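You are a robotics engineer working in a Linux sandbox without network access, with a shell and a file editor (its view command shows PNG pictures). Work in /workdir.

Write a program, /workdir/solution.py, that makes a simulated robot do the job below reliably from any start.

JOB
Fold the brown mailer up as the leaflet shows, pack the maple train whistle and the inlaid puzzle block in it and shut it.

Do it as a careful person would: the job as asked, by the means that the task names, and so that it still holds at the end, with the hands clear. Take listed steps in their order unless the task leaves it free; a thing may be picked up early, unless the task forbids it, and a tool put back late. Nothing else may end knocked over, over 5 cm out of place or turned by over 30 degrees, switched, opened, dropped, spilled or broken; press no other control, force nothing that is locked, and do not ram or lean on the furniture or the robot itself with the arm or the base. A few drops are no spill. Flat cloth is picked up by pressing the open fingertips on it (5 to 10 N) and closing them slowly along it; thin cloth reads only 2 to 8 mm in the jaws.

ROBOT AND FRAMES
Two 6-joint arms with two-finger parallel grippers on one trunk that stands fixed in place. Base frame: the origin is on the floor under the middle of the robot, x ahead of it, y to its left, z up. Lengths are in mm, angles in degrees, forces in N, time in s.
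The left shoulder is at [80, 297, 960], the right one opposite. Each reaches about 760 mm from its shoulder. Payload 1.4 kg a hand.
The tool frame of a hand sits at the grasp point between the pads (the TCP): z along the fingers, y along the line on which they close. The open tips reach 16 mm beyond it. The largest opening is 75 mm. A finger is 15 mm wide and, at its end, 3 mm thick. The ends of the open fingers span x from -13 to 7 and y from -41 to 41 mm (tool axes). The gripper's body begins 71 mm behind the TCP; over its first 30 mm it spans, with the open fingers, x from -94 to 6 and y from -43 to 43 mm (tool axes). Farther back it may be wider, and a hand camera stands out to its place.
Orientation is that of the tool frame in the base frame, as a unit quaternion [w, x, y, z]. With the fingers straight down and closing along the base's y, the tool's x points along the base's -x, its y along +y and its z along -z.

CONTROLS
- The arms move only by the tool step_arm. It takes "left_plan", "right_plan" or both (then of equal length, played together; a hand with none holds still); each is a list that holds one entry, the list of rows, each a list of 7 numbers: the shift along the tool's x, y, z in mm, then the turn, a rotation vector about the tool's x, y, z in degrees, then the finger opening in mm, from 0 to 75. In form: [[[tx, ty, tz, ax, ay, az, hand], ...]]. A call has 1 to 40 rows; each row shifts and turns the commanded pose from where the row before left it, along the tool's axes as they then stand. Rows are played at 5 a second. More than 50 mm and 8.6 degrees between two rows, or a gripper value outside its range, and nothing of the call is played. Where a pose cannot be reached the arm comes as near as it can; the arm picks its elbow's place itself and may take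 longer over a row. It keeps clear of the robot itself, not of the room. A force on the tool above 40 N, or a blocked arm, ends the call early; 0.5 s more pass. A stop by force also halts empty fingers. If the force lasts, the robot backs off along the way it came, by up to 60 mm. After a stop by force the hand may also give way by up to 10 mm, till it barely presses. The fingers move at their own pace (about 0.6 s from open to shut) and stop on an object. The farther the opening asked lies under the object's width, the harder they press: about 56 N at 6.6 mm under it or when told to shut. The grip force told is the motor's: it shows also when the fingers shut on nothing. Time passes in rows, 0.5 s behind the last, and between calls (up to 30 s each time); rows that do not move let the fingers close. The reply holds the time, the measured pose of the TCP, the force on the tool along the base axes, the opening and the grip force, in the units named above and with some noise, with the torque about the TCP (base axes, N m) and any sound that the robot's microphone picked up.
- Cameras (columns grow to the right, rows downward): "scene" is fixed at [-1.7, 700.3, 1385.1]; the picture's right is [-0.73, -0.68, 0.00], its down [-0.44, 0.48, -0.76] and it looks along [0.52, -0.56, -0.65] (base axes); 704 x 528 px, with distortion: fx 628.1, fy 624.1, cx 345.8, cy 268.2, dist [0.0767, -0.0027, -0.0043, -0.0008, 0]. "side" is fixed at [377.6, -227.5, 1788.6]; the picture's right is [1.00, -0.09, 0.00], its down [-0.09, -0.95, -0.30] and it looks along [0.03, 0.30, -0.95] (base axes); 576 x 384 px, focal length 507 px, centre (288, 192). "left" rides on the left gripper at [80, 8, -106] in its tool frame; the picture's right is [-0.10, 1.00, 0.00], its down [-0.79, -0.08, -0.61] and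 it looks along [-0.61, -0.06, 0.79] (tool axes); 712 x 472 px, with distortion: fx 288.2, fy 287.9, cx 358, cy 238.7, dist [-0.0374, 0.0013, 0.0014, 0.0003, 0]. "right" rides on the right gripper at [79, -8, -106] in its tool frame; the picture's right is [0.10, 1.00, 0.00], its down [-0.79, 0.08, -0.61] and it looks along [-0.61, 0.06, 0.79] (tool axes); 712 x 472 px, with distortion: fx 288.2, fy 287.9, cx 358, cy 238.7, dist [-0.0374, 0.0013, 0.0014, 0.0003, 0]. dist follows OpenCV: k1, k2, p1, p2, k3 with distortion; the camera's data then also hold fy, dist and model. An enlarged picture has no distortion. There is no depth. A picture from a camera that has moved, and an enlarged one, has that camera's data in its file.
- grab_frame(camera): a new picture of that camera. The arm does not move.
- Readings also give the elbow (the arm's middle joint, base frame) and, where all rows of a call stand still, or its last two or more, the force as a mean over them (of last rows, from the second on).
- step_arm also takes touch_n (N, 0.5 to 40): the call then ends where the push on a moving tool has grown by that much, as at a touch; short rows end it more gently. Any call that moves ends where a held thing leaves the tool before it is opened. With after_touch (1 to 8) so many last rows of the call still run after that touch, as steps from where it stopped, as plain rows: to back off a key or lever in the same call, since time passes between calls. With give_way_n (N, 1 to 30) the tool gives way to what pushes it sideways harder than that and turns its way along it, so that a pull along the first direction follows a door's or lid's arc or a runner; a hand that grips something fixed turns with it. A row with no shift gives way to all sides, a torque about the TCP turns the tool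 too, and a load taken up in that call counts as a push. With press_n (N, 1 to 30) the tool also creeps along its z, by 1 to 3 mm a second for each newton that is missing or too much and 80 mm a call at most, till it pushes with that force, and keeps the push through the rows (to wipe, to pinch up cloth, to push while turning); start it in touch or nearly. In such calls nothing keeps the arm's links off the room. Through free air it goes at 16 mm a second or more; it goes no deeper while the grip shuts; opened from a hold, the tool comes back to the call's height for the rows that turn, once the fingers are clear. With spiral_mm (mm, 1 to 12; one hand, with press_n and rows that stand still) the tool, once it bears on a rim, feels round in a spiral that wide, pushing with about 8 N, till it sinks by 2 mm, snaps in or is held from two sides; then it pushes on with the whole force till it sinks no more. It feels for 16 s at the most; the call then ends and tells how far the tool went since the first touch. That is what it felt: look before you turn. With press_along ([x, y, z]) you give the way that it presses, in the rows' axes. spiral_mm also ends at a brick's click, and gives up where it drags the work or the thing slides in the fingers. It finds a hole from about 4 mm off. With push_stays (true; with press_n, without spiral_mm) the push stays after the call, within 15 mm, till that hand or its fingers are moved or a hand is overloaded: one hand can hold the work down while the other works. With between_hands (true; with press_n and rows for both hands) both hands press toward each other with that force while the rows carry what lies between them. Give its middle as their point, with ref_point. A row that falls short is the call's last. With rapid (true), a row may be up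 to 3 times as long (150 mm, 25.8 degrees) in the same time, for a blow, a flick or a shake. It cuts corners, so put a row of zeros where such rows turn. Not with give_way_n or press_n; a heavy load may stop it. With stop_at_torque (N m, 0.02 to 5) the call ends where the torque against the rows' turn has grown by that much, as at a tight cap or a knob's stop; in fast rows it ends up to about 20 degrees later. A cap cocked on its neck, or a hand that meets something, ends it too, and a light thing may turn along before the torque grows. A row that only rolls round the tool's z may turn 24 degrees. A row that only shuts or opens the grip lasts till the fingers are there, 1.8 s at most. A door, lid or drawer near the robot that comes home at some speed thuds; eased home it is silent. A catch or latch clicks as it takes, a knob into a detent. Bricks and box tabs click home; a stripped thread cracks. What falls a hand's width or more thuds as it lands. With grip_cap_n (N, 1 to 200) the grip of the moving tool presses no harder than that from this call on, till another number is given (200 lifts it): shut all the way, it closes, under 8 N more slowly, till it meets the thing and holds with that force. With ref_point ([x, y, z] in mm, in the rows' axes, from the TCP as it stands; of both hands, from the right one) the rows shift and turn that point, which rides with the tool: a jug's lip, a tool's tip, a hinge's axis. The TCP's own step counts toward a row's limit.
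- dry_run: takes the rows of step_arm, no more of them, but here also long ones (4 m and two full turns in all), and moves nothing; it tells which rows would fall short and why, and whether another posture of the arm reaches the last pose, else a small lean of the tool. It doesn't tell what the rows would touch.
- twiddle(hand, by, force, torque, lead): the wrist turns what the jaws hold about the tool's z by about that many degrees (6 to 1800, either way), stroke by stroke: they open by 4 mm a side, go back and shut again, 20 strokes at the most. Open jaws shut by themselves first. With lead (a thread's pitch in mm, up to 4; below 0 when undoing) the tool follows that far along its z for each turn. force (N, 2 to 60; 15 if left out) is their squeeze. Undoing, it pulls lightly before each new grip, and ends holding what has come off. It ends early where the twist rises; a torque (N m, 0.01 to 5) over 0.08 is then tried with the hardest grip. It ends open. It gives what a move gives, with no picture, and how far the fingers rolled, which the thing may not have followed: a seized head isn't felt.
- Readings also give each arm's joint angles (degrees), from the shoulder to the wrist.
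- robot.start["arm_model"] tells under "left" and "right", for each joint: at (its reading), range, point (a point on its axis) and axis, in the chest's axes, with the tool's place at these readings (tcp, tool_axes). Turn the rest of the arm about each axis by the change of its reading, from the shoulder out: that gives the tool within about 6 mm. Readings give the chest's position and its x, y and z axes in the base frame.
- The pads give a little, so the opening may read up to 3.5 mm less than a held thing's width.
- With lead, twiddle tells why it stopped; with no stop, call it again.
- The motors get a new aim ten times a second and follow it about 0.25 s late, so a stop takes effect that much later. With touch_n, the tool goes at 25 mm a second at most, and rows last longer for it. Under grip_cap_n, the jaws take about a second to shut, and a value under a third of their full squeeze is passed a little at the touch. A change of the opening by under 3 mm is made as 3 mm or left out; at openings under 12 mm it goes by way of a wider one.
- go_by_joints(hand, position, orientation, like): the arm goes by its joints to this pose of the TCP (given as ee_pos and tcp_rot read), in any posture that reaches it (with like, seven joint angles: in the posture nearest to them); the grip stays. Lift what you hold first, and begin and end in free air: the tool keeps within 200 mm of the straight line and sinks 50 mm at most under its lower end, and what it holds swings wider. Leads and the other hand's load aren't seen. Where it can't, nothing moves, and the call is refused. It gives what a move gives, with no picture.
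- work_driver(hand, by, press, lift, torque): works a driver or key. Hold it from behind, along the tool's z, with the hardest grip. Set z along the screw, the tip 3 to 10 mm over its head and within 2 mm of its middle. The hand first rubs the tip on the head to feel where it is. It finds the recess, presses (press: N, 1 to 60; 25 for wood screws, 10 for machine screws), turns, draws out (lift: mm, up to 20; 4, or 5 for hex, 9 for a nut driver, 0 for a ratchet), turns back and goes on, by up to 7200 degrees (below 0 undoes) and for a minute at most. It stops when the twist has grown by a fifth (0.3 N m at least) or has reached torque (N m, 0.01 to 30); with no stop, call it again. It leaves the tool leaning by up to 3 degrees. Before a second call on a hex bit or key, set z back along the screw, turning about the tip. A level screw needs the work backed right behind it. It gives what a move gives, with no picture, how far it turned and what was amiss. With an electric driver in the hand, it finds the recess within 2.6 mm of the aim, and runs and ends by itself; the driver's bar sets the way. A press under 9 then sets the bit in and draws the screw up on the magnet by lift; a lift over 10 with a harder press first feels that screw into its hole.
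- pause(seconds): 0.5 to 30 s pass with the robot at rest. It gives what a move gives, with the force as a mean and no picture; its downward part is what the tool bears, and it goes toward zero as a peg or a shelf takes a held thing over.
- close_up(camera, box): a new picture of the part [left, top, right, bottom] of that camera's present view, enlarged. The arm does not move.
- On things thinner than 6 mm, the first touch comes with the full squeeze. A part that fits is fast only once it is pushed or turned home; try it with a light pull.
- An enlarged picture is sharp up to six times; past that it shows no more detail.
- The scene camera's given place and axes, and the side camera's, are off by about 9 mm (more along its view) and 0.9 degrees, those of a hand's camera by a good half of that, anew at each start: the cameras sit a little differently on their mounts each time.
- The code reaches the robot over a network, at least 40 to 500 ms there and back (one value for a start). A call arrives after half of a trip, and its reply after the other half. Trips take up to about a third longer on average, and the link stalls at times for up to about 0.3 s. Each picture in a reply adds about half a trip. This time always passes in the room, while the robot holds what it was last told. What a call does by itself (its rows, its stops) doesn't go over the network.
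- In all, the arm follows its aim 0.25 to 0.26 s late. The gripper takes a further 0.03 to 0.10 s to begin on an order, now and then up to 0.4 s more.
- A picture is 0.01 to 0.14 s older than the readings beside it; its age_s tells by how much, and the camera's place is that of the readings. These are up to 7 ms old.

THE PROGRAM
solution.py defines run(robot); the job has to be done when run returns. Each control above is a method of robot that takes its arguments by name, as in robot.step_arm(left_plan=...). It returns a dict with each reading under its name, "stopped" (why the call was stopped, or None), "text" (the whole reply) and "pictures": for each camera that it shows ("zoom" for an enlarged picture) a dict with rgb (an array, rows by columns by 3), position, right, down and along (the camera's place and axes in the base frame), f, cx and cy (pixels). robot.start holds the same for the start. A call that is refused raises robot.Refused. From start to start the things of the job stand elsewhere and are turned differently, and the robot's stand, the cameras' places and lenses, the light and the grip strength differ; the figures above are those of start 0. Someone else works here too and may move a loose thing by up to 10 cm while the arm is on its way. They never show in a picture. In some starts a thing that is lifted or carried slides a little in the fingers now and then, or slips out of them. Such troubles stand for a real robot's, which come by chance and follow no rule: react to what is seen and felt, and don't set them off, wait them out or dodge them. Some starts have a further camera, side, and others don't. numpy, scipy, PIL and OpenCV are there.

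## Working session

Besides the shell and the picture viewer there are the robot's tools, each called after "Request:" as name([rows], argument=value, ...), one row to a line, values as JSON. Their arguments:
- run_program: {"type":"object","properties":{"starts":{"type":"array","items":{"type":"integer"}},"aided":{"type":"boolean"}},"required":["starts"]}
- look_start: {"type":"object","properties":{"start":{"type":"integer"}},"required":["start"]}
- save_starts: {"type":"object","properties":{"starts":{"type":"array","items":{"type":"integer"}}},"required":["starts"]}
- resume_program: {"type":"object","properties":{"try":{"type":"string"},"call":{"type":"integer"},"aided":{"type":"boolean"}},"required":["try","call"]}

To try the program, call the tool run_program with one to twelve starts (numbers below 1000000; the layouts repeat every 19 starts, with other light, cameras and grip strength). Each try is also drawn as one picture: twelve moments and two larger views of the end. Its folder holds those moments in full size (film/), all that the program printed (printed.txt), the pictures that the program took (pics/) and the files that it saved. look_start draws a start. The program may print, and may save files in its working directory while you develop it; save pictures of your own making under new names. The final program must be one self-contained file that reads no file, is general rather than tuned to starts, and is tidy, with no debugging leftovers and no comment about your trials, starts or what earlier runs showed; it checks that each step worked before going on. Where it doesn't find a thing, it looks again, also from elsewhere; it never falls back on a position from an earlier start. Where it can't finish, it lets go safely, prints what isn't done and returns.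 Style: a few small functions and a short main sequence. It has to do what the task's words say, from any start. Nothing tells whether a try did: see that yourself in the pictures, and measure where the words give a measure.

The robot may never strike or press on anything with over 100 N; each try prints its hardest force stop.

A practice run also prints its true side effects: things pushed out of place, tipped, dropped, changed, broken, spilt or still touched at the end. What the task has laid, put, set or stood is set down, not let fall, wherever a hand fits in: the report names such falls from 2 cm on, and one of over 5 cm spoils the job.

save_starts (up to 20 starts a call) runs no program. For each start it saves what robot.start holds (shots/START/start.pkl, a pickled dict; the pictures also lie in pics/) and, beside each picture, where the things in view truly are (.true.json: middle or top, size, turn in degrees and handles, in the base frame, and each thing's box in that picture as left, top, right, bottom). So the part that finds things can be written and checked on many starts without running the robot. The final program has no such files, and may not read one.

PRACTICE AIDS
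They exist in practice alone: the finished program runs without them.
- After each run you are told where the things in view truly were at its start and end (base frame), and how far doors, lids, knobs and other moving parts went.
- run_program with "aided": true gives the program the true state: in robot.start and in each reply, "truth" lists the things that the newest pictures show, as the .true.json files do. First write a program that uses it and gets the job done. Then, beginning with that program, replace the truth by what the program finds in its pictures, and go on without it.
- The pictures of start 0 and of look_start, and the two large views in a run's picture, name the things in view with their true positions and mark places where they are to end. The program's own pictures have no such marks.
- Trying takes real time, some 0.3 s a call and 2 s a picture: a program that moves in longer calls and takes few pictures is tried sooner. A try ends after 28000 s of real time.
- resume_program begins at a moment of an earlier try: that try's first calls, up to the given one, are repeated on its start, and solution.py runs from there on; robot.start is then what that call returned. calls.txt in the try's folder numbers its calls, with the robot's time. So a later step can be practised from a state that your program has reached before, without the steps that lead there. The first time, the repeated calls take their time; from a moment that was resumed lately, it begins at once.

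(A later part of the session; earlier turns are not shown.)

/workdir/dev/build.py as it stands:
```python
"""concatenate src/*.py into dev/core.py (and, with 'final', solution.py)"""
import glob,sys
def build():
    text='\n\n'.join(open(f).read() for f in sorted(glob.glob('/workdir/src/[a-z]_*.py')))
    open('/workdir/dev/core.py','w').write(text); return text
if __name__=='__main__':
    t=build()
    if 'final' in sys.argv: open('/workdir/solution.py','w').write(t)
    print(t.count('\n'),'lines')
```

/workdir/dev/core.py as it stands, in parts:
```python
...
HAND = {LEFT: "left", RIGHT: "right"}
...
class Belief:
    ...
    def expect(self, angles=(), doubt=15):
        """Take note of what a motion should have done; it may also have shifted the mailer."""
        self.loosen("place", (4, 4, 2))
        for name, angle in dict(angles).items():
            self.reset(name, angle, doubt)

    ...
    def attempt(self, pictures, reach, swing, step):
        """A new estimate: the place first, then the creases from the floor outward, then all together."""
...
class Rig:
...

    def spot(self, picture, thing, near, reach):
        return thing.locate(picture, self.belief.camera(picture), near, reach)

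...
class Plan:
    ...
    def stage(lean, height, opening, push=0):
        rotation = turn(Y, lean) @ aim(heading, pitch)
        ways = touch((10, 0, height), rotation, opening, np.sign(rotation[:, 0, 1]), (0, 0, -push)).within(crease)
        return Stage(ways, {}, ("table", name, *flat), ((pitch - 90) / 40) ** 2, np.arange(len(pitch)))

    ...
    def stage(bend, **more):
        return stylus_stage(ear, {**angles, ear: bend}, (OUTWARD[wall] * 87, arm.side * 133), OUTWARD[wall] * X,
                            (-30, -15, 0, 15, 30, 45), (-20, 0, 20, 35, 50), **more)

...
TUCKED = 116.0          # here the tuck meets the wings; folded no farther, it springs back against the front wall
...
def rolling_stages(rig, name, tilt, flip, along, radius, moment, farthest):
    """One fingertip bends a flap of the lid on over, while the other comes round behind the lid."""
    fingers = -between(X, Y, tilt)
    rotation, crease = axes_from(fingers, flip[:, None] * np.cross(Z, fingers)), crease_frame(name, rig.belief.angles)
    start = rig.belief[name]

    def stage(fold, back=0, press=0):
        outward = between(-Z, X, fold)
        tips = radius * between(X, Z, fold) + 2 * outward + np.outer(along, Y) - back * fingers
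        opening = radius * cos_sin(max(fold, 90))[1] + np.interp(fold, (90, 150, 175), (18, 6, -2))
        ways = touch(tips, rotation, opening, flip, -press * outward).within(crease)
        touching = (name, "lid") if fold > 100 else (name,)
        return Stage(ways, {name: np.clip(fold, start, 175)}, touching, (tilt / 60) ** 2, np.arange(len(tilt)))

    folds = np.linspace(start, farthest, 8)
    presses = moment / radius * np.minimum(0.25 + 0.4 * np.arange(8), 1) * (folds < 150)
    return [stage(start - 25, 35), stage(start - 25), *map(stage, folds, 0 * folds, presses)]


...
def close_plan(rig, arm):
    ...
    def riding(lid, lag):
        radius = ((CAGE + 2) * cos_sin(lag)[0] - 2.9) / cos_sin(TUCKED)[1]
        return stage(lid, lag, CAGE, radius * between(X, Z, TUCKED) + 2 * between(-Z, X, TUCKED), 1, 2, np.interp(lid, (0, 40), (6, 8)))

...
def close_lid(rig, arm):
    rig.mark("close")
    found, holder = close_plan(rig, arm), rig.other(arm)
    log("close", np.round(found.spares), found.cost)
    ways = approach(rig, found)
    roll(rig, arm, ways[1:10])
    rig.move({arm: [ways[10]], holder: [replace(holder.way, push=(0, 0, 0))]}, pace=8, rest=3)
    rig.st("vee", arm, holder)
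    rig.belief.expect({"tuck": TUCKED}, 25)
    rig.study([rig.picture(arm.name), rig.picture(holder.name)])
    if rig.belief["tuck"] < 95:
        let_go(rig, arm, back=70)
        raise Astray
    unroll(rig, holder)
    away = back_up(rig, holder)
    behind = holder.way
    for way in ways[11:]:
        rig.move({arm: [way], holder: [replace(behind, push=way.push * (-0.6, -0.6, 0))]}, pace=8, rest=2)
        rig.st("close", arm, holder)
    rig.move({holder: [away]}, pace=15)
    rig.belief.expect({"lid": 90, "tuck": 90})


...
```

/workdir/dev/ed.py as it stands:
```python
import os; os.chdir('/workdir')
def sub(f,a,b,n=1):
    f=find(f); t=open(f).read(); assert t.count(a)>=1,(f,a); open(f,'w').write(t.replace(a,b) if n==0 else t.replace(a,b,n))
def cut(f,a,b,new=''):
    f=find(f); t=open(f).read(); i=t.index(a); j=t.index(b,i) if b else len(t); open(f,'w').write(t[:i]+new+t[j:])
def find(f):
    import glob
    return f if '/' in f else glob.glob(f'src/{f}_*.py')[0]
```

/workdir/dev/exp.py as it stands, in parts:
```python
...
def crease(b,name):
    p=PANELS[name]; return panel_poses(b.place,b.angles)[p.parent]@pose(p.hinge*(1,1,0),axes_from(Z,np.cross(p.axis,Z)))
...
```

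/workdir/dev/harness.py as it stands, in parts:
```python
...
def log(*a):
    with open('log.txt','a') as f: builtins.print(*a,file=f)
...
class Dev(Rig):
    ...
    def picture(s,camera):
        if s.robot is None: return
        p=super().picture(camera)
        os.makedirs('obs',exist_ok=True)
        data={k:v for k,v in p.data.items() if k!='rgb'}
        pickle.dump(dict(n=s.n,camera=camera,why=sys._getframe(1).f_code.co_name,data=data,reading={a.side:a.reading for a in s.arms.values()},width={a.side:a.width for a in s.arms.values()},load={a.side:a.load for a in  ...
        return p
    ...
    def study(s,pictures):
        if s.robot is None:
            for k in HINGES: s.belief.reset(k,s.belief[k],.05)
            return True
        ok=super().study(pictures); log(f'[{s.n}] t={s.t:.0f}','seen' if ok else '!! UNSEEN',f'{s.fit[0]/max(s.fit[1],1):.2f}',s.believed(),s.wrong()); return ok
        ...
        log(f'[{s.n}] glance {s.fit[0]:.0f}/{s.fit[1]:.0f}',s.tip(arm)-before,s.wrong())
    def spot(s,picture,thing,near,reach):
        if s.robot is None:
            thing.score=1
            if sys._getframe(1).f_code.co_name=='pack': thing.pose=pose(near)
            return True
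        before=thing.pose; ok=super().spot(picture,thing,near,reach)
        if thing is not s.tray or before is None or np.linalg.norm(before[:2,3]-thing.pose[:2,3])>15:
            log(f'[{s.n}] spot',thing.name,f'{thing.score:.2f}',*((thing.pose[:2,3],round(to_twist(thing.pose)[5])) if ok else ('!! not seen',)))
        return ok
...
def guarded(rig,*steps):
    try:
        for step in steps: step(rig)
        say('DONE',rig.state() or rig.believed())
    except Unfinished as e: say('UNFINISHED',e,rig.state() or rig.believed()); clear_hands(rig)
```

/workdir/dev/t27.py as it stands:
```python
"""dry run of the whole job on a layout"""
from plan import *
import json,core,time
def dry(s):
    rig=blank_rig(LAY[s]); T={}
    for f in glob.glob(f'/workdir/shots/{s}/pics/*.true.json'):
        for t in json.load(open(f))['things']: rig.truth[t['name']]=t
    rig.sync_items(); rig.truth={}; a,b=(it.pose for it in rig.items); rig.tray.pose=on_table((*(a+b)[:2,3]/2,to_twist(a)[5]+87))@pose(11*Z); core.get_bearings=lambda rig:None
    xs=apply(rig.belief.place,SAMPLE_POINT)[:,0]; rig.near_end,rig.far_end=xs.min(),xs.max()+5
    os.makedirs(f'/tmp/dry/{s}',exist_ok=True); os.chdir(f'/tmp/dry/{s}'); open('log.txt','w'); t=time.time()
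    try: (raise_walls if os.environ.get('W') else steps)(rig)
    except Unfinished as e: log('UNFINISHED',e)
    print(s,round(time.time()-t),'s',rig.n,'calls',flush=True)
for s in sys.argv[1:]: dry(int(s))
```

View /workdir/my/m.png

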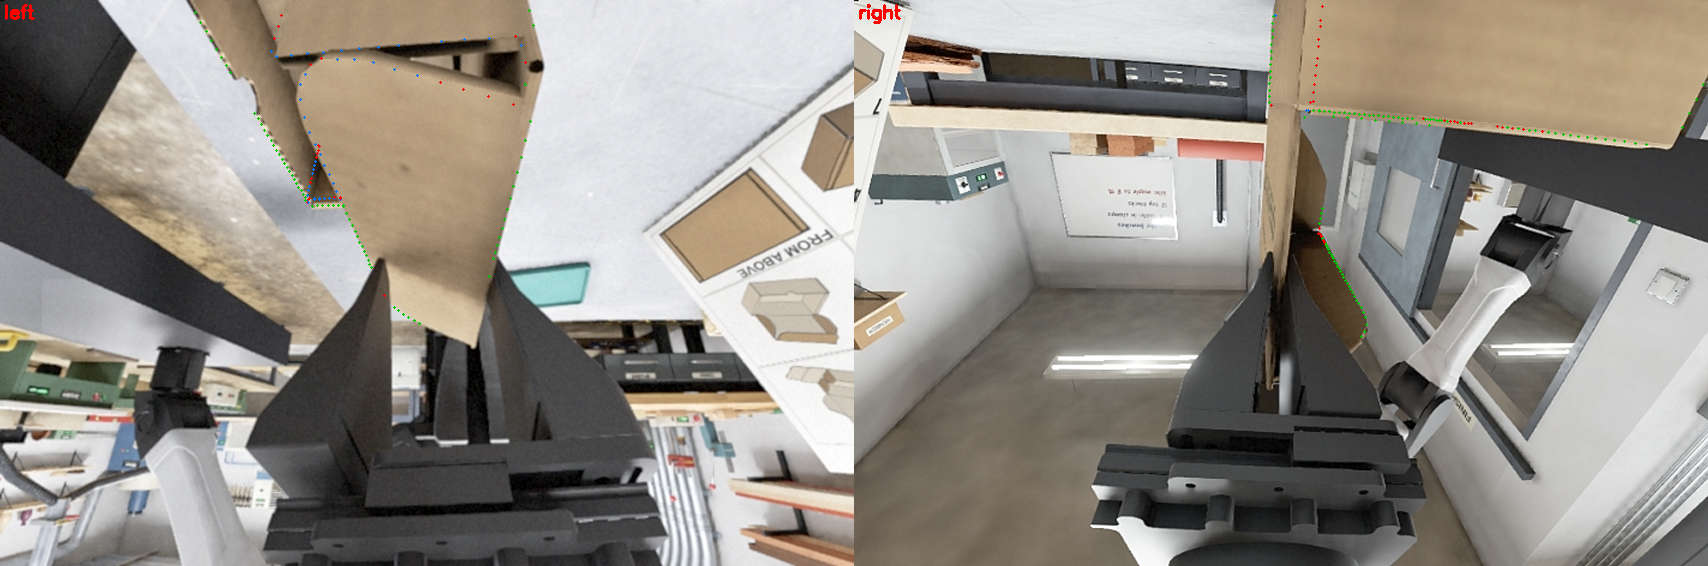

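```bash
cd /workdir/dev; cat > /tmp/e.py <<'E'
from ed import *
sub('j','''    rig.study([rig.picture(arm.name), rig.picture(holder.name)])
    if rig.belief["tuck"] < 95:
''','''    guess, *_ = rig.belief.attempt([rig.picture(arm.name), rig.picture(holder.name)], 20, 8, 4)
    log("tuck", round(guess["tuck"]), guess["place"])
    if guess["tuck"] < 95:
''')
sub('j','''    rig.belief.expect({"tuck": TUCKED}, 25)
    guess, *_ = rig.belief.attempt([rig.picture(arm.name), rig.picture(holder.name)], 20, 8, 4)
    log("tuck", round(guess["tuck"]), guess["place"])
    if guess["tuck"] < 95:
''','''    if rig.crease("tuck", TUCKED) < 95:
''')
sub('e','''    def spot(self''','''    def crease(self, hinge, expected):
        """A crease's angle as both hands see it from where they are."""
        self.belief.expect({hinge: expected}, 25)
        return self.belief.attempt([self.picture(name) for name in HAND.values()], 20, 8, 4)[0][hinge]

    def spot(self''')
sub('dev/harness.py','''    def spot(s,''','''    def crease(s,hinge,expected):
        a=expected if s.robot is None else super().crease(hinge,expected); log(f'[{s.n}] crease',hinge,round(a)); return a
    def spot(s,''')
sub('j','np.interp(lid, (0, 40), (6, 8))','np.interp(lid, (0, 40), (7.5, 9.5))')
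sub('j','stage(start - 25, 35)','stage(start - 25, 25)')
E
python3 - < /tmp/e.py; python3 build.py; cat > ../solution.py <<'E'
import sys; sys.path.insert(0,'/workdir/dev')
from plan import *
def run(robot):
    guarded(Dev(robot),steps)
E
python3 t27.py 9 2>&1 | tail -3; grep -hE 'UNFIN|!!|^close|^flatten' /tmp/dry/9/log.txt | cut -c1-180
```

```text
1951 lines
9 48 s 389 calls
!! reach 80 (-1, 9, 'left', [-18.0, 66.0, 66.0, 88.0, 67.0, 94.0])
!! reach 82 (-1, 0, 'left', [-18.0, 66.0, 66.0, 88.0, 67.0, 94.0])
flatten [13. 14. 13. 13. 12. 12. 12. 12. 12. 12.] 1.2778728346018355
flatten [ 5.  7.  9. 10. 11. 12.  7.  4.  1. -1.] 3.2163132592265304
close [ 8. 14. 18. 19. 21. 19. 16. 14. 25. 20. 23. 20. 20. 21. 23. 25. 21.  7. 15. 15.  9. 48.] 4.015208581004428
```

Request:
run_program(starts=[1900,1904,1905,1909,1911,1912,1914,1915])

```text
start 1900: the program ran to its end; ended at 2309 s after 673 calls; force stops 0; side effects: none; picture: runs/068_start1900/film.png
truly, at the start (base frame, mm): brown mailer middle [315.0, 253.0, 741.0], turned -114.0 degrees; maple train whistle middle [444.0, -148.0, 752.0], turned -48.0 degrees; brown mailer inside top [318.0, 252.0, 743.0], turned -114.0 degrees; inlaid puzzle block middle [512.0, -93.0, 752.0], turned -55.0 degrees; brown mailer front wall middle [234.0, 290.0, 741.0], turned to 0.0 degrees (shut 90.0, open 0.0); brown mailer back wall middle [395.0, 217.0, 741.0], turned to -0.0 degrees (shut 90.0, open 0.0); brown mailer right outer wall middle [262.0, 137.0, 741.0], turned to -0.0 degrees (shut 90.0, open 0.0); brown mailer left outer wall middle [367.0, 370.0, 741.0], turned to -0.0 degrees (shut 90.0, open 0.0); brown mailer right front ear middle [185.0, 179.0, 741.0], turned to -0.0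 degrees (shut 90.0, open 0.0); brown mailer right back ear middle [344.0, 107.0, 741.0], turned to 0.0 degrees (shut 90.0, open 0.0); brown mailer right wall top middle [248.0, 107.0, 741.0], turned to 0.0 degrees (shut 90.0, open 0.0); brown mailer left front ear middle [285.0, 399.0, 741.0], turned to -0.0 degrees (shut 90.0, open 0.0); brown mailer left back ear middle [444.0, 327.0, 741.0], turned to 0.0 degrees (shut 90.0, open 0.0); brown mailer left wall top middle [381.0, 400.0, 741.0], turned to 0.0 degrees (shut 90.0, open 0.0); brown mailer lid middle [474.0, 181.0, 741.0], turned to -0.0 degrees (shut 90.0, open 0.0); brown mailer right inner wall middle [235.0, 77.0, 741.0], turned to 0.0 degrees (shut 90.0, open 0.0)
truly, at the end (base frame, mm): brown mailer middle [380.0, 100.0, 741.0], turned -90.0 degrees; maple train whistle middle [418.0, 99.0, 751.0], turned -87.0 degrees; brown mailer inside top [384.0, 100.0, 743.0], turned -90.0 degrees; inlaid puzzle block middle [365.0, 73.0, 751.0], turned -90.0 degrees; brown mailer left wall top middle [380.0, 195.0, 801.0], turned to 76.0 degrees (shut 90.0, open 0.0); brown mailer left front ear middle [346.0, 195.0, 770.0], turned to 89.5 degrees (shut 90.0, open 0.0); brown mailer left outer wall middle [380.0, 199.0, 771.0], turned to 89.7 degrees (shut 90.0, open 0.0); brown mailer left inner wall middle [380.0, 192.0, 773.0], turned to 103.1 degrees (shut 90.0, open 0.0); brown mailer left lid wing middle [380.0, 182.0, 777.0], turned to 103.2 degrees (shut 90.0, open 0.0); brown mailer left back ear middle [412.0, 196.0, 769.0], turned to 89.5 degrees (shut 90.0, open 0.0); brown mailer front wall middle [321.0, 100.0, 771.0], turned to 89.1 degrees (shut 90.0, open 0.0); brown mailer tuck flap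 middle [324.0, 100.0, 770.0], turned to 88.6 degrees (shut 90.0, open 0.0); brown mailer lid middle [380.0, 100.0, 798.0], turned to 91.0 degrees (shut 90.0, open 0.0)
truly, parts that move: brown mailer front wall turns from 90 (shut) to 0 (open) degrees: 0 at the start, -0.7 to 138.1 on the way, 89.1 at the end; brown mailer back wall turns from 90 (shut) to 0 (open) degrees: -0 at the start, -0.2 to 147.1 on the way, 91.3 at the end; brown mailer right outer wall turns from 90 (shut) to 0 (open) degrees: -0 at the start, -0 to 90.5 on the way, 89.6 at the end; brown mailer left outer wall turns from 90 (shut) to 0 (open) degrees: -0 at the start, -0 to 90.5 on the way, 89.7 at the end; brown mailer right front ear turns from 90 (shut) to 0 (open) degrees: -0 at the start, -4.9 to 151.6 on the way, 89.5 at the end; brown mailer right back ear turns from 90 (shut) to 0 (open) degrees: 0 at the start, -26.7 to 151.2 on the way, 89.5 at the end; brown mailer right wall top turns from 90 (shut) to 0 (open) degrees: 0 at the start, 0 to 82.3 on the way, 78.9 at the end; brown mailer left front ear turns from 90 (shut) to 0 (open) degrees: -0 at the start, -34.4 to 161.8 on the way, 89.5 at the end
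DONE lid=92 tuck=87 LW=103 RW=103 | [381. 101.   0.]

start 1904: the program ran to its end; ended at 2794 s after 846 calls; force stops 0; side effects: none; picture: runs/068_start1904/film.png
truly, at the start (base frame, mm): brown mailer middle [332.0, 276.0, 741.0], turned -74.0 degrees; maple train whistle middle [468.0, -176.0, 752.0], turned -11.0 degrees; brown mailer inside top [336.0, 277.0, 743.0], turned -74.0 degrees; inlaid puzzle block middle [489.0, -92.0, 752.0], turned -18.0 degrees; brown mailer front wall middle [248.0, 251.0, 741.0], turned to 0.0 degrees (shut 90.0, open 0.0); brown mailer right outer wall middle [368.0, 153.0, 741.0], turned to -0.0 degrees (shut 90.0, open 0.0); brown mailer right front ear middle [282.0, 135.0, 741.0], turned to -0.0 degrees (shut 90.0, open 0.0); brown mailer back wall middle [418.0, 300.0, 741.0], turned to -0.0 degrees (shut 90.0, open 0.0); brown mailer left front ear middle [215.0, 368.0, 741.0], turned to -0.0 degrees (shut 90.0, open 0.0); brown mailer left outer wall middle [297.0, 399.0, 741.0], turned to -0.0 degrees (shut 90.0, open 0.0); brown mailer right wall top middle [377.0, 121.0, 741.0], turned to 0.0 degrees (shut 90.0, open 0.0); brown mailer right back ear middle [450.0, 184.0, 741.0], turned to 0.0 degrees (shut 90.0, open 0.0); brown mailer left wall top middle [288.0, 430.0, 741.0], turned to 0.0 degrees (shut 90.0, open 0.0); brown mailer left back ear middle [383.0, 416.0, 741.0], turned to 0.0 degrees (shut 90.0, open 0.0); brown mailer right inner wall middle [386.0, 90.0, 741.0], turned to 0.0 degrees (shut 90.0, open 0.0); brown mailer left inner wall middle [279.0, 461.0, 741.0], turned to 0.0 degrees (shut 90.0, open 0.0)
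truly, at the end (base frame, mm): brown mailer middle [383.0, 121.0, 741.0], turned -88.0 degrees; maple train whistle middle [419.0, 120.0, 751.0], turned 94.0 degrees; brown mailer inside top [387.0, 121.0, 743.0], turned -88.0 degrees; inlaid puzzle block middle [369.0, 93.0, 751.0], turned 92.0 degrees; brown mailer left wall top middle [380.0, 216.0, 801.0], turned to 75.2 degrees (shut 90.0, open 0.0); brown mailer left front ear middle [347.0, 215.0, 770.0], turned to 89.5 degrees (shut 90.0, open 0.0); brown mailer left outer wall middle [380.0, 220.0, 771.0], turned to 89.7 degrees (shut 90.0, open 0.0); brown mailer left inner wall middle [380.0, 213.0, 773.0], turned to 103.9 degrees (shut 90.0, open 0.0); brown mailer left lid wing middle [380.0, 203.0, 777.0], turned to 103.2 degrees (shut 90.0, open 0.0); brown mailer left back ear middle [412.0, 218.0, 769.0], turned to 89.6 degrees (shut 90.0, open 0.0); brown mailer front wall middle [324.0, 119.0, 771.0], turned to 89.1 degrees (shut 90.0, open 0.0); brown mailer tuck flap middle [327.0, 119.0, 770.0], turned to 88.5 degrees (shut 90.0, open 0.0); brown mailer lid middle [384.0, 121.0, 798.0], turned to 91.0 degrees (shut 90.0, open 0.0)
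truly, parts that move: brown mailer front wall turns from 90 (shut) to 0 (open) degrees: 0 at the start, -1.2 to 136.8 on the way, 89.1 at the end; brown mailer right outer wall turns from 90 (shut) to 0 (open) degrees: -0 at the start, -0.2 to 90.4 on the way, 89.6 at the end; brown mailer right front ear turns from 90 (shut) to 0 (open) degrees: -0 at the start, -3 to 154.5 on the way, 89.5 at the end; brown mailer back wall turns from 90 (shut) to 0 (open) degrees: -0 at the start, -0 to 146.7 on the way, 91.3 at the end; brown mailer left front ear turns from 90 (shut) to 0 (open) degrees: -0 at the start, -33.9 to 158 on the way, 89.5 at the end; brown mailer left outer wall turns from 90 (shut) to 0 (open) degrees: -0 at the start, -0 to 90.5 on the way, 89.7 at the end; brown mailer right wall top turns from 90 (shut) to 0 (open) degrees: 0 at the start, 0 to 80.4 on the way, 78.6 at the end; brown mailer right back ear turns from 90 (shut) to 0 (open) degrees: 0 at the start, -25.4 to 151.2 on the way, 89.5 at the end
DONE lid=92 tuck=89 LW=104 RW=104 | [380. 121.   2.]

start 1905: the program ran to its end; ended at 2481 s after 751 calls; force stops 0; side effects: none; picture: runs/068_start1905/film.png
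truly, at the start (base frame, mm): brown mailer middle [389.0, 175.0, 741.0], turned -127.0 degrees; maple train whistle middle [488.0, -255.0, 752.0], turned -12.0 degrees; brown mailer inside top [392.0, 173.0, 743.0], turned -127.0 degrees; inlaid puzzle block middle [510.0, -171.0, 752.0], turned -19.0 degrees; brown mailer right front ear middle [246.0, 131.0, 741.0], turned to -0.0 degrees (shut 90.0, open 0.0); brown mailer right outer wall middle [312.0, 73.0, 741.0], turned to -0.0 degrees (shut 90.0, open 0.0); brown mailer right wall top middle [292.0, 47.0, 741.0], turned to 0.0 degrees (shut 90.0, open 0.0); brown mailer right inner wall middle [272.0, 21.0, 741.0], turned to 0.0 degrees (shut 90.0, open 0.0); brown mailer front wall middle [318.0, 229.0, 741.0], turned to 0.0 degrees (shut 90.0, open 0.0); brown mailer right back ear middle [385.0, 26.0, 741.0], turned to 0.0 degrees (shut 90.0, open 0.0); brown mailer back wall middle [460.0, 122.0, 741.0], turned to -0.0 degrees (shut 90.0, open 0.0); brown mailer right lid wing middle [464.0, -18.0, 741.0], turned to 0.0 degrees (shut 90.0, open 0.0); brown mailer left front ear middle [392.0, 325.0, 741.0], turned to -0.0 degrees (shut 90.0, open 0.0); order tray middle [499.0, -212.0, 746.0], turned -15.0 degrees; brown mailer lid middle [529.0, 69.0, 741.0], turned to -0.0 degrees (shut 90.0, open 0.0); brown mailer left outer wall middle [466.0, 277.0, 741.0], turned to -0.0 degrees (shut 90.0, open 0.0)
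truly, at the end (base frame, mm): brown mailer middle [384.0, 75.0, 741.0], turned -90.0 degrees; maple train whistle middle [420.0, 71.0, 751.0], turned 91.0 degrees; inlaid puzzle block middle [366.0, 56.0, 751.0], turned 90.0 degrees; brown mailer left wall top middle [383.0, 170.0, 801.0], turned to 77.9 degrees (shut 90.0, open 0.0); brown mailer left front ear middle [350.0, 170.0, 770.0], turned to 89.6 degrees (shut 90.0, open 0.0); brown mailer left outer wall middle [383.0, 174.0, 771.0], turned to 89.7 degrees (shut 90.0, open 0.0); brown mailer left inner wall middle [383.0, 167.0, 773.0], turned to 101.2 degrees (shut 90.0, open 0.0); brown mailer left lid wing middle [384.0, 157.0, 777.0], turned to 103.2 degrees (shut 90.0, open 0.0); brown mailer left back ear middle [416.0, 170.0, 769.0], turned to 89.5 degrees (shut 90.0, open 0.0); order tray middle [499.0, -212.0, 746.0], turned -15.0 degrees
truly, parts that move: brown mailer right front ear turns from 90 (shut) to 0 (open) degrees: -0 at the start, -4 to 154.4 on the way, 89.5 at the end; brown mailer right outer wall turns from 90 (shut) to 0 (open) degrees: -0 at the start, -1.1 to 90.5 on the way, 89.6 at the end; brown mailer right wall top turns from 90 (shut) to 0 (open) degrees: 0 at the start, 0 to 80.2 on the way, 79 at the end; brown mailer right inner wall turns from 90 (shut) to 0 (open) degrees: 0 at the start, 0 to 110.9 on the way, 100.1 at the end; brown mailer front wall turns from 90 (shut) to 0 (open) degrees: 0 at the start, -1.1 to 137.5 on the way, 89.2 at the end; brown mailer right back ear turns from 90 (shut) to 0 (open) degrees: 0 at the start, -25.2 to 153 on the way, 89.5 at the end; brown mailer back wall turns from 90 (shut) to 0 (open) degrees: -0 at the start, -1.1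 to 146.6 on the way, 91.2 at the end; brown mailer right lid wing turns from 90 (shut) to 0 (open) degrees: 0 at the start, -1.2 to 172 on the way, 103.3 at the end
DONE lid=92 tuck=89 LW=103 RW=102 | [381.  78.  -0.]

start 1909: the program ran to its end; ended at 2422 s after 724 calls; force stops 0; side effects: none; picture: runs/068_start1909/film.png
truly, at the start (base frame, mm): brown mailer middle [409.0, 166.0, 741.0], turned -82.0 degrees; maple train whistle middle [441.0, -247.0, 752.0], turned -82.0 degrees; brown mailer inside top [413.0, 167.0, 743.0], turned -82.0 degrees; inlaid puzzle block middle [528.0, -239.0, 752.0], turned -89.0 degrees; brown mailer left inner wall middle [381.0, 357.0, 741.0], turned to 0.0 degrees (shut 90.0, open 0.0); brown mailer left wall top middle [386.0, 326.0, 741.0], turned to 0.0 degrees (shut 90.0, open 0.0); brown mailer left front ear middle [305.0, 274.0, 741.0], turned to -0.0 degrees (shut 90.0, open 0.0); brown mailer left outer wall middle [390.0, 293.0, 741.0], turned to -0.0 degrees (shut 90.0, open 0.0); brown mailer left back ear middle [478.0, 299.0, 741.0], turned to 0.0 degrees (shut 90.0, open 0.0); order tray middle [486.0, -243.0, 746.0], turned -85.0 degrees; brown mailer front wall middle [322.0, 154.0, 741.0], turned to 0.0 degrees (shut 90.0, open 0.0); brown mailer left lid wing middle [568.0, 300.0, 741.0], turned to 0.0 degrees (shut 90.0, open 0.0)
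truly, at the end (base frame, mm): brown mailer middle [389.0, 75.0, 741.0], turned -91.0 degrees; maple train whistle middle [424.0, 69.0, 751.0], turned -90.0 degrees; brown mailer inside top [393.0, 75.0, 743.0], turned -91.0 degrees; inlaid puzzle block middle [371.0, 48.0, 751.0], turned -91.0 degrees; brown mailer left wall top middle [390.0, 171.0, 801.0], turned to 79.1 degrees (shut 90.0, open 0.0); brown mailer left front ear middle [357.0, 171.0, 770.0], turned to 89.5 degrees (shut 90.0, open 0.0); brown mailer left outer wall middle [390.0, 174.0, 771.0], turned to 89.6 degrees (shut 90.0, open 0.0); brown mailer left inner wall middle [390.0, 167.0, 773.0], turned to 100.1 degrees (shut 90.0, open 0.0); brown mailer left lid wing middle [390.0, 157.0, 777.0], turned to 103.2 degrees (shut 90.0, open 0.0); brown mailer left back ear middle [423.0, 170.0, 769.0], turned to 89.5 degrees (shut 90.0, open 0.0)
truly, parts that move: brown mailer left inner wall turns from 90 (shut) to 0 (open) degrees: 0 at the start, 0 to 109.2 on the way, 100.1 at the end; brown mailer left wall top turns from 90 (shut) to 0 (open) degrees: 0 at the start, 0 to 81.2 on the way, 79.1 at the end; brown mailer left front ear turns from 90 (shut) to 0 (open) degrees: -0 at the start, -35.3 to 155.6 on the way, 89.5 at the end; brown mailer left outer wall turns from 90 (shut) to 0 (open) degrees: -0 at the start, -0 to 90.5 on the way, 89.6 at the end; brown mailer left back ear turns from 90 (shut) to 0 (open) degrees: 0 at the start, -27.5 to 147.2 on the way, 89.5 at the end; brown mailer front wall turns from 90 (shut) to 0 (open) degrees: 0 at the start, -1.8 to 137.4 on the way, 89.1 at the end; brown mailer left lid wing turns from 90 (shut) to 0 (open) degrees: 0 at the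 start, -1.6 to 172 on the way, 103.2 at the end; brown mailer right front ear turns from 90 (shut) to 0 (open) degrees: -0 at the start, -3.9 to 153.9 on the way, 89.5 at the end
DONE lid=92 tuck=90 LW=103 RW=102 | [387.  79.  -1.]

start 1911: the program ran to its end; ended at 2184 s after 654 calls; force stops 0; side effects: none; picture: runs/068_start1911/film.png
truly, at the start (base frame, mm): brown mailer middle [356.0, 51.0, 741.0], turned -96.0 degrees; maple train whistle middle [396.0, -294.0, 752.0], turned -162.0 degrees; brown mailer inside top [360.0, 51.0, 743.0], turned -96.0 degrees; inlaid puzzle block middle [418.0, -378.0, 752.0], turned -169.0 degrees; brown mailer front wall middle [268.0, 61.0, 741.0], turned to 0.0 degrees (shut 90.0, open 0.0); brown mailer right front ear middle [256.0, -60.0, 741.0], turned to -0.0 degrees (shut 90.0, open 0.0); brown mailer right outer wall middle [342.0, -76.0, 741.0], turned to -0.0 degrees (shut 90.0, open 0.0); brown mailer left front ear middle [282.0, 181.0, 741.0], turned to -0.0 degrees (shut 90.0, open 0.0); brown mailer right wall top middle [339.0, -109.0, 741.0], turned to 0.0 degrees (shut 90.0, open 0.0); brown mailer left outer wall middle [370.0, 178.0, 741.0], turned to -0.0 degrees (shut 90.0, open 0.0); brown mailer back wall middle [444.0, 41.0, 741.0], turned to -0.0 degrees (shut 90.0, open 0.0); brown mailer right inner wall middle [335.0, -141.0, 741.0], turned to 0.0 degrees (shut 90.0, open 0.0); brown mailer right back ear middle [430.0, -79.0, 741.0], turned to 0.0 degrees (shut 90.0, open 0.0); brown mailer left wall top middle [373.0, 211.0, 741.0], turned to 0.0 degrees (shut 90.0, open 0.0); brown mailer left back ear middle [456.0, 162.0, 741.0], turned to 0.0 degrees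 (shut 90.0, open 0.0); brown mailer left inner wall middle [377.0, 243.0, 741.0], turned to 0.0 degrees (shut 90.0, open 0.0)
truly, at the end (base frame, mm): brown mailer middle [369.0, 72.0, 741.0], turned -90.0 degrees; maple train whistle middle [403.0, 71.0, 751.0], turned -89.0 degrees; inlaid puzzle block middle [350.0, 43.0, 751.0], turned -91.0 degrees; order tray middle [406.0, -334.0, 746.0], turned -165.0 degrees; brown mailer left wall top middle [369.0, 167.0, 801.0], turned to 76.7 degrees (shut 90.0, open 0.0); brown mailer left front ear middle [336.0, 167.0, 770.0], turned to 89.6 degrees (shut 90.0, open 0.0); brown mailer left outer wall middle [369.0, 170.0, 771.0], turned to 89.7 degrees (shut 90.0, open 0.0); brown mailer left inner wall middle [369.0, 163.0, 773.0], turned to 102.4 degrees (shut 90.0, open 0.0); brown mailer left lid wing middle [369.0, 154.0, 777.0], turned to 103.2 degrees (shut 90.0, open 0.0); brown mailer left back ear middle [401.0, 167.0, 769.0], turned to 89.5 degrees (shut 90.0, open 0.0)
truly, parts that move: brown mailer front wall turns from 90 (shut) to 0 (open) degrees: 0 at the start, -1.5 to 137.5 on the way, 89.4 at the end; brown mailer right front ear turns from 90 (shut) to 0 (open) degrees: -0 at the start, -4 to 158.5 on the way, 89.5 at the end; brown mailer right outer wall turns from 90 (shut) to 0 (open) degrees: -0 at the start, -0.1 to 90.5 on the way, 89.6 at the end; brown mailer left front ear turns from 90 (shut) to 0 (open) degrees: -0 at the start, -34.4 to 159.8 on the way, 89.6 at the end; brown mailer right wall top turns from 90 (shut) to 0 (open) degrees: 0 at the start, 0 to 80.3 on the way, 78.3 at the end; brown mailer left outer wall turns from 90 (shut) to 0 (open) degrees: -0 at the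 start, -0 to 90.6 on the way, 89.7 at the end; brown mailer back wall turns from 90 (shut) to 0 (open) degrees: -0 at the start, -0.3 to 147.4 on the way, 91 at the end; brown mailer right inner wall turns from 90 (shut) to 0 (open) degrees: 0 at the start, 0 to 107.6 on the way, 100.8 at the end
DONE lid=92 tuck=83 LW=106 RW=74 | [379.  76.  -0.]

start 1912: the program ran to its end; ended at 2651 s after 803 calls; force stops 0; side effects: none; picture: runs/068_start1912/film.png
truly, at the start (base frame, mm): brown mailer middle [367.0, 205.0, 741.0], turned -111.0 degrees; maple train whistle middle [352.0, -146.0, 752.0], turned -132.0 degrees; brown mailer inside top [371.0, 203.0, 743.0], turned -111.0 degrees; inlaid puzzle block middle [413.0, -207.0, 752.0], turned -139.0 degrees; brown mailer front wall middle [285.0, 236.0, 741.0], turned to 0.0 degrees (shut 90.0, open 0.0); brown mailer left front ear middle [329.0, 349.0, 741.0], turned to -0.0 degrees (shut 90.0, open 0.0); brown mailer left outer wall middle [413.0, 324.0, 741.0], turned to -0.0 degrees (shut 90.0, open 0.0); brown mailer back wall middle [450.0, 173.0, 741.0], turned to -0.0 degrees (shut 90.0, open 0.0); brown mailer left wall top middle [425.0, 355.0, 741.0], turned to 0.0 degrees (shut 90.0, open 0.0); brown mailer left back ear middle [492.0, 287.0, 741.0], turned to 0.0 degrees (shut 90.0, open 0.0); brown mailer right front ear middle [243.0, 123.0, 741.0], turned to -0.0 degrees (shut 90.0, open 0.0); brown mailer right outer wall middle [322.0, 85.0, 741.0], turned to -0.0 degrees (shut 90.0, open 0.0); brown mailer left inner wall middle [436.0, 385.0, 741.0], turned to 0.0 degrees (shut 90.0, open 0.0); brown mailer right wall top middle [310.0, 54.0, 741.0],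 turned to 0.0 degrees (shut 90.0, open 0.0); brown mailer right back ear middle [406.0, 60.0, 741.0], turned to 0.0 degrees (shut 90.0, open 0.0); brown mailer lid middle [531.0, 142.0, 741.0], turned to -0.0 degrees (shut 90.0, open 0.0)
truly, at the end (base frame, mm): brown mailer middle [385.0, 86.0, 741.0], turned -88.0 degrees; maple train whistle middle [421.0, 85.0, 751.0], turned -87.0 degrees; brown mailer inside top [389.0, 86.0, 743.0], turned -88.0 degrees; inlaid puzzle block middle [372.0, 53.0, 751.0], turned -88.0 degrees; brown mailer left wall top middle [382.0, 181.0, 801.0], turned to 74.4 degrees (shut 90.0, open 0.0); brown mailer left front ear middle [349.0, 179.0, 770.0], turned to 89.6 degrees (shut 90.0, open 0.0); brown mailer left outer wall middle [382.0, 184.0, 771.0], turned to 89.7 degrees (shut 90.0, open 0.0); brown mailer left inner wall middle [382.0, 177.0, 773.0], turned to 104.6 degrees (shut 90.0, open 0.0); brown mailer left lid wing middle [382.0, 168.0, 777.0], turned to 103.2 degrees (shut 90.0, open 0.0); brown mailer left back ear middle [414.0, 182.0, 769.0], turned to 89.6 degrees (shut 90.0, open 0.0); order tray middle [385.0, -178.0, 746.0], turned -135.0 degrees; brown mailer front wall middle [326.0, 84.0, 771.0], turned to 89.2 degrees (shut 90.0, open 0.0); brown mailer tuck flap middle [329.0, 84.0, 770.0], turned to 88.5 degrees (shut 90.0, open 0.0); brown mailer lid middle [386.0, 86.0, 798.0], turned to 91.1 degrees (shut 90.0, open 0.0)
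truly, parts that move: brown mailer front wall turns from 90 (shut) to 0 (open) degrees: 0 at the start, -1.2 to 136.9 on the way, 89.2 at the end; brown mailer left front ear turns from 90 (shut) to 0 (open) degrees: -0 at the start, -33.1 to 159.5 on the way, 89.6 at the end; brown mailer left outer wall turns from 90 (shut) to 0 (open) degrees: -0 at the start, -0 to 90.5 on the way, 89.7 at the end; brown mailer back wall turns from 90 (shut) to 0 (open) degrees: -0 at the start, -0.3 to 146.7 on the way, 91.2 at the end; brown mailer left wall top turns from 90 (shut) to 0 (open) degrees: 0 at the start, -0.1 to 81.1 on the way, 74.4 at the end; brown mailer left back ear turns from 90 (shut) to 0 (open) degrees: 0 at the start, -31.7 to 139.1 on the way, 89.6 at the end; brown mailer right front ear turns from 90 (shut) to 0 (open) degrees: -0 at the start, -3.2 to 156.6 on the way, 89.5 at the end; brown mailer right outer wall turns from 90 (shut) to 0 (open) degrees: -0 at the start, -0.2 to 90.5 on the way, 89.6 at the end
DONE lid=92 tuck=83 LW=104 RW=103 | [383.  88.   2.]

start 1914: the program ran to its end; ended at 2513 s after 733 calls; force stops 0; side effects: none; picture: runs/068_start1914/film.png
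truly, at the start (base frame, mm): brown mailer middle [303.0, 160.0, 741.0], turned -83.0 degrees; maple train whistle middle [448.0, -312.0, 752.0], turned -37.0 degrees; brown mailer inside top [307.0, 161.0, 743.0], turned -83.0 degrees; inlaid puzzle block middle [504.0, -246.0, 752.0], turned -44.0 degrees; brown mailer right outer wall middle [318.0, 33.0, 741.0], turned to -0.0 degrees (shut 90.0, open 0.0); brown mailer back wall middle [391.0, 171.0, 741.0], turned to -0.0 degrees (shut 90.0, open 0.0); brown mailer front wall middle [215.0, 150.0, 741.0], turned to -0.0 degrees (shut 90.0, open 0.0); brown mailer right back ear middle [404.0, 50.0, 741.0], turned to 0.0 degrees (shut 90.0, open 0.0); brown mailer right wall top middle [322.0, 0.0, 741.0], turned to 0.0 degrees (shut 90.0, open 0.0); brown mailer right front ear middle [230.0, 30.0, 741.0], turned to -0.0 degrees (shut 90.0, open 0.0); brown mailer right inner wall middle [325.0, -32.0, 741.0], turned to 0.0 degrees (shut 90.0, open 0.0); brown mailer left outer wall middle [288.0, 287.0, 741.0], turned to -0.0 degrees (shut 90.0, open 0.0); brown mailer lid middle [477.0, 181.0, 741.0], turned to -0.0 degrees (shut 90.0, open 0.0); brown mailer right lid wing middle [491.0, 73.0, 741.0], turned to 0.0 degrees (shut 90.0, open 0.0); brown mailer left back ear middle [375.0, 291.0, 741.0], turned to 0.0 degrees (shut 90.0, open 0.0); brown mailer left front ear middle [202.0, 270.0, 741.0], turned to -0.0 degrees (shut 90.0, open 0.0)
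truly, at the end (base frame, mm): brown mailer middle [383.0, 79.0, 741.0], turned -91.0 degrees; maple train whistle middle [416.0, 75.0, 751.0], turned 89.0 degrees; inlaid puzzle block middle [360.0, 53.0, 751.0], turned 89.0 degrees; brown mailer left wall top middle [385.0, 174.0, 801.0], turned to 79.2 degrees (shut 90.0, open 0.0); brown mailer left front ear middle [352.0, 175.0, 770.0], turned to 89.5 degrees (shut 90.0, open 0.0); brown mailer left outer wall middle [385.0, 177.0, 771.0], turned to 89.6 degrees (shut 90.0, open 0.0); brown mailer left inner wall middle [385.0, 170.0, 773.0], turned to 100.0 degrees (shut 90.0, open 0.0); brown mailer left lid wing middle [385.0, 161.0, 777.0], turned to 103.2 degrees (shut 90.0, open 0.0); order tray middle [481.0, -272.0, 746.0], turned -40.0 degrees; brown mailer left back ear middle [417.0, 173.0, 769.0], turned to 89.5 degrees (shut 90.0, open 0.0)
truly, parts that move: brown mailer right outer wall turns from 90 (shut) to 0 (open) degrees: -0 at the start, -0.4 to 90.5 on the way, 89.6 at the end; brown mailer back wall turns from 90 (shut) to 0 (open) degrees: -0 at the start, -0.6 to 146.6 on the way, 91.2 at the end; brown mailer front wall turns from 90 (shut) to 0 (open) degrees: -0 at the start, -0 to 137.8 on the way, 89.2 at the end; brown mailer right back ear turns from 90 (shut) to 0 (open) degrees: 0 at the start, -25.3 to 153.3 on the way, 89.5 at the end; brown mailer right wall top turns from 90 (shut) to 0 (open) degrees: 0 at the start, 0 to 80 on the way, 78.8 at the end; brown mailer right front ear turns from 90 (shut) to 0 (open) degrees: -0 at the start, -4.4 to 163 on the way, 89.5 at the end; brown mailer right inner wall turns from 90 (shut) to 0 (open) degrees: 0 at the start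, 0 to 107.6 on the way, 100.4 at the end; brown mailer left outer wall turns from 90 (shut) to 0 (open) degrees: -0 at the start, -0 to 90.4 on the way, 89.6 at the end
DONE lid=92 tuck=89 LW=103 RW=103 | [389.  79.  -1.]

start 1915: the program ran to its end; ended at 2316 s after 721 calls; force stops 0; side effects: none; picture: runs/068_start1915/film.png
truly, at the start (base frame, mm): brown mailer middle [418.0, 31.0, 741.0], turned -86.0 degrees; maple train whistle middle [463.0, -294.0, 752.0], turned 124.0 degrees; brown mailer inside top [422.0, 31.0, 743.0], turned -86.0 degrees; inlaid puzzle block middle [389.0, -339.0, 752.0], turned 117.0 degrees; order tray middle [425.0, -317.0, 746.0], turned 121.0 degrees; brown mailer right inner wall middle [431.0, -162.0, 741.0], turned to 0.0 degrees (shut 90.0, open 0.0); brown mailer right front ear middle [339.0, -96.0, 741.0], turned to -0.0 degrees (shut 90.0, open 0.0); brown mailer right wall top middle [429.0, -130.0, 741.0], turned to 0.0 degrees (shut 90.0, open 0.0); brown mailer right outer wall middle [427.0, -97.0, 741.0], turned to -0.0 degrees (shut 90.0, open 0.0); brown mailer left inner wall middle [405.0, 223.0, 741.0], turned to 0.0 degrees (shut 90.0, open 0.0); brown mailer left wall top middle [407.0, 191.0, 741.0], turned to 0.0 degrees (shut 90.0, open 0.0); brown mailer left front ear middle [323.0, 145.0, 741.0], turned to -0.0 degrees (shut 90.0, open 0.0); brown mailer right back ear middle [513.0, -84.0, 741.0], turned to 0.0 degrees (shut 90.0, open 0.0); brown mailer left outer wall middle [409.0, 158.0, 741.0], turned to -0.0 degrees (shut 90.0, open 0.0); brown mailer front wall middle [330.0, 24.0, 741.0], turned to 0.0 degrees (shut 90.0, open 0.0); brown mailer left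 back ear middle [497.0, 157.0, 741.0], turned to 0.0 degrees (shut 90.0, open 0.0)
truly, at the end (base frame, mm): brown mailer middle [380.0, 75.0, 741.0], turned -92.0 degrees; maple train whistle middle [417.0, 68.0, 751.0], turned -90.0 degrees; brown mailer inside top [384.0, 75.0, 743.0], turned -92.0 degrees; inlaid puzzle block middle [364.0, 53.0, 751.0], turned 88.0 degrees; order tray middle [427.0, -316.0, 746.0], turned 121.0 degrees; brown mailer left wall top middle [382.0, 170.0, 801.0], turned to 77.3 degrees (shut 90.0, open 0.0); brown mailer left front ear middle [349.0, 171.0, 770.0], turned to 89.5 degrees (shut 90.0, open 0.0); brown mailer left outer wall middle [382.0, 174.0, 771.0], turned to 89.7 degrees (shut 90.0, open 0.0); brown mailer left inner wall middle [382.0, 167.0, 773.0], turned to 101.9 degrees (shut 90.0, open 0.0); brown mailer left lid wing middle [382.0, 157.0, 777.0], turned to 103.2 degrees (shut 90.0, open 0.0); brown mailer left back ear middle [414.0, 169.0, 769.0], turned to 89.5 degrees (shut 90.0, open 0.0)
truly, parts that move: brown mailer right inner wall turns from 90 (shut) to 0 (open) degrees: 0 at the start, 0 to 108 on the way, 100.5 at the end; brown mailer right front ear turns from 90 (shut) to 0 (open) degrees: -0 at the start, -3.4 to 165.3 on the way, 89.5 at the end; brown mailer right wall top turns from 90 (shut) to 0 (open) degrees: 0 at the start, 0 to 80.5 on the way, 78.7 at the end; brown mailer right outer wall turns from 90 (shut) to 0 (open) degrees: -0 at the start, -0 to 90.5 on the way, 89.6 at the end; brown mailer left inner wall turns from 90 (shut) to 0 (open) degrees: 0 at the start, 0 to 111.3 on the way, 101.9 at the end; brown mailer left wall top turns from 90 (shut) to 0 (open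) degrees: 0 at the start, 0 to 80.1 on the way, 77.3 at the end; brown mailer left front ear turns from 90 (shut) to 0 (open) degrees: -0 at the start, -34 to 155.5 on the way, 89.5 at the end; brown mailer right back ear turns from 90 (shut) to 0 (open) degrees: 0 at the start, -27.8 to 152.9 on the way, 89.5 at the end
DONE lid=92 tuck=86 LW=103 RW=105 | [377.  76.  -2.]
```

```bash
cd /workdir; ls; ls tries 2>/dev/null | tail -20; wc -l src/*.py
```

```text
dev
my
pics
runs
shots
solution.py
src
src_ctx10
src_ctx11
src_ctx6
src_ctx7
src_ctx8
src_ctx9
start0
  106 src/a_geometry.py
   75 src/b_arm.py
  130 src/c_mailer.py
  383 src/d_vision.py
  208 src/e_rig.py
  379 src/f_moves.py
  160 src/g_walls.py
  217 src/h_sides.py
   91 src/i_pack.py
  155 src/j_lid.py
   27 src/m_main.py
 1931 total
```

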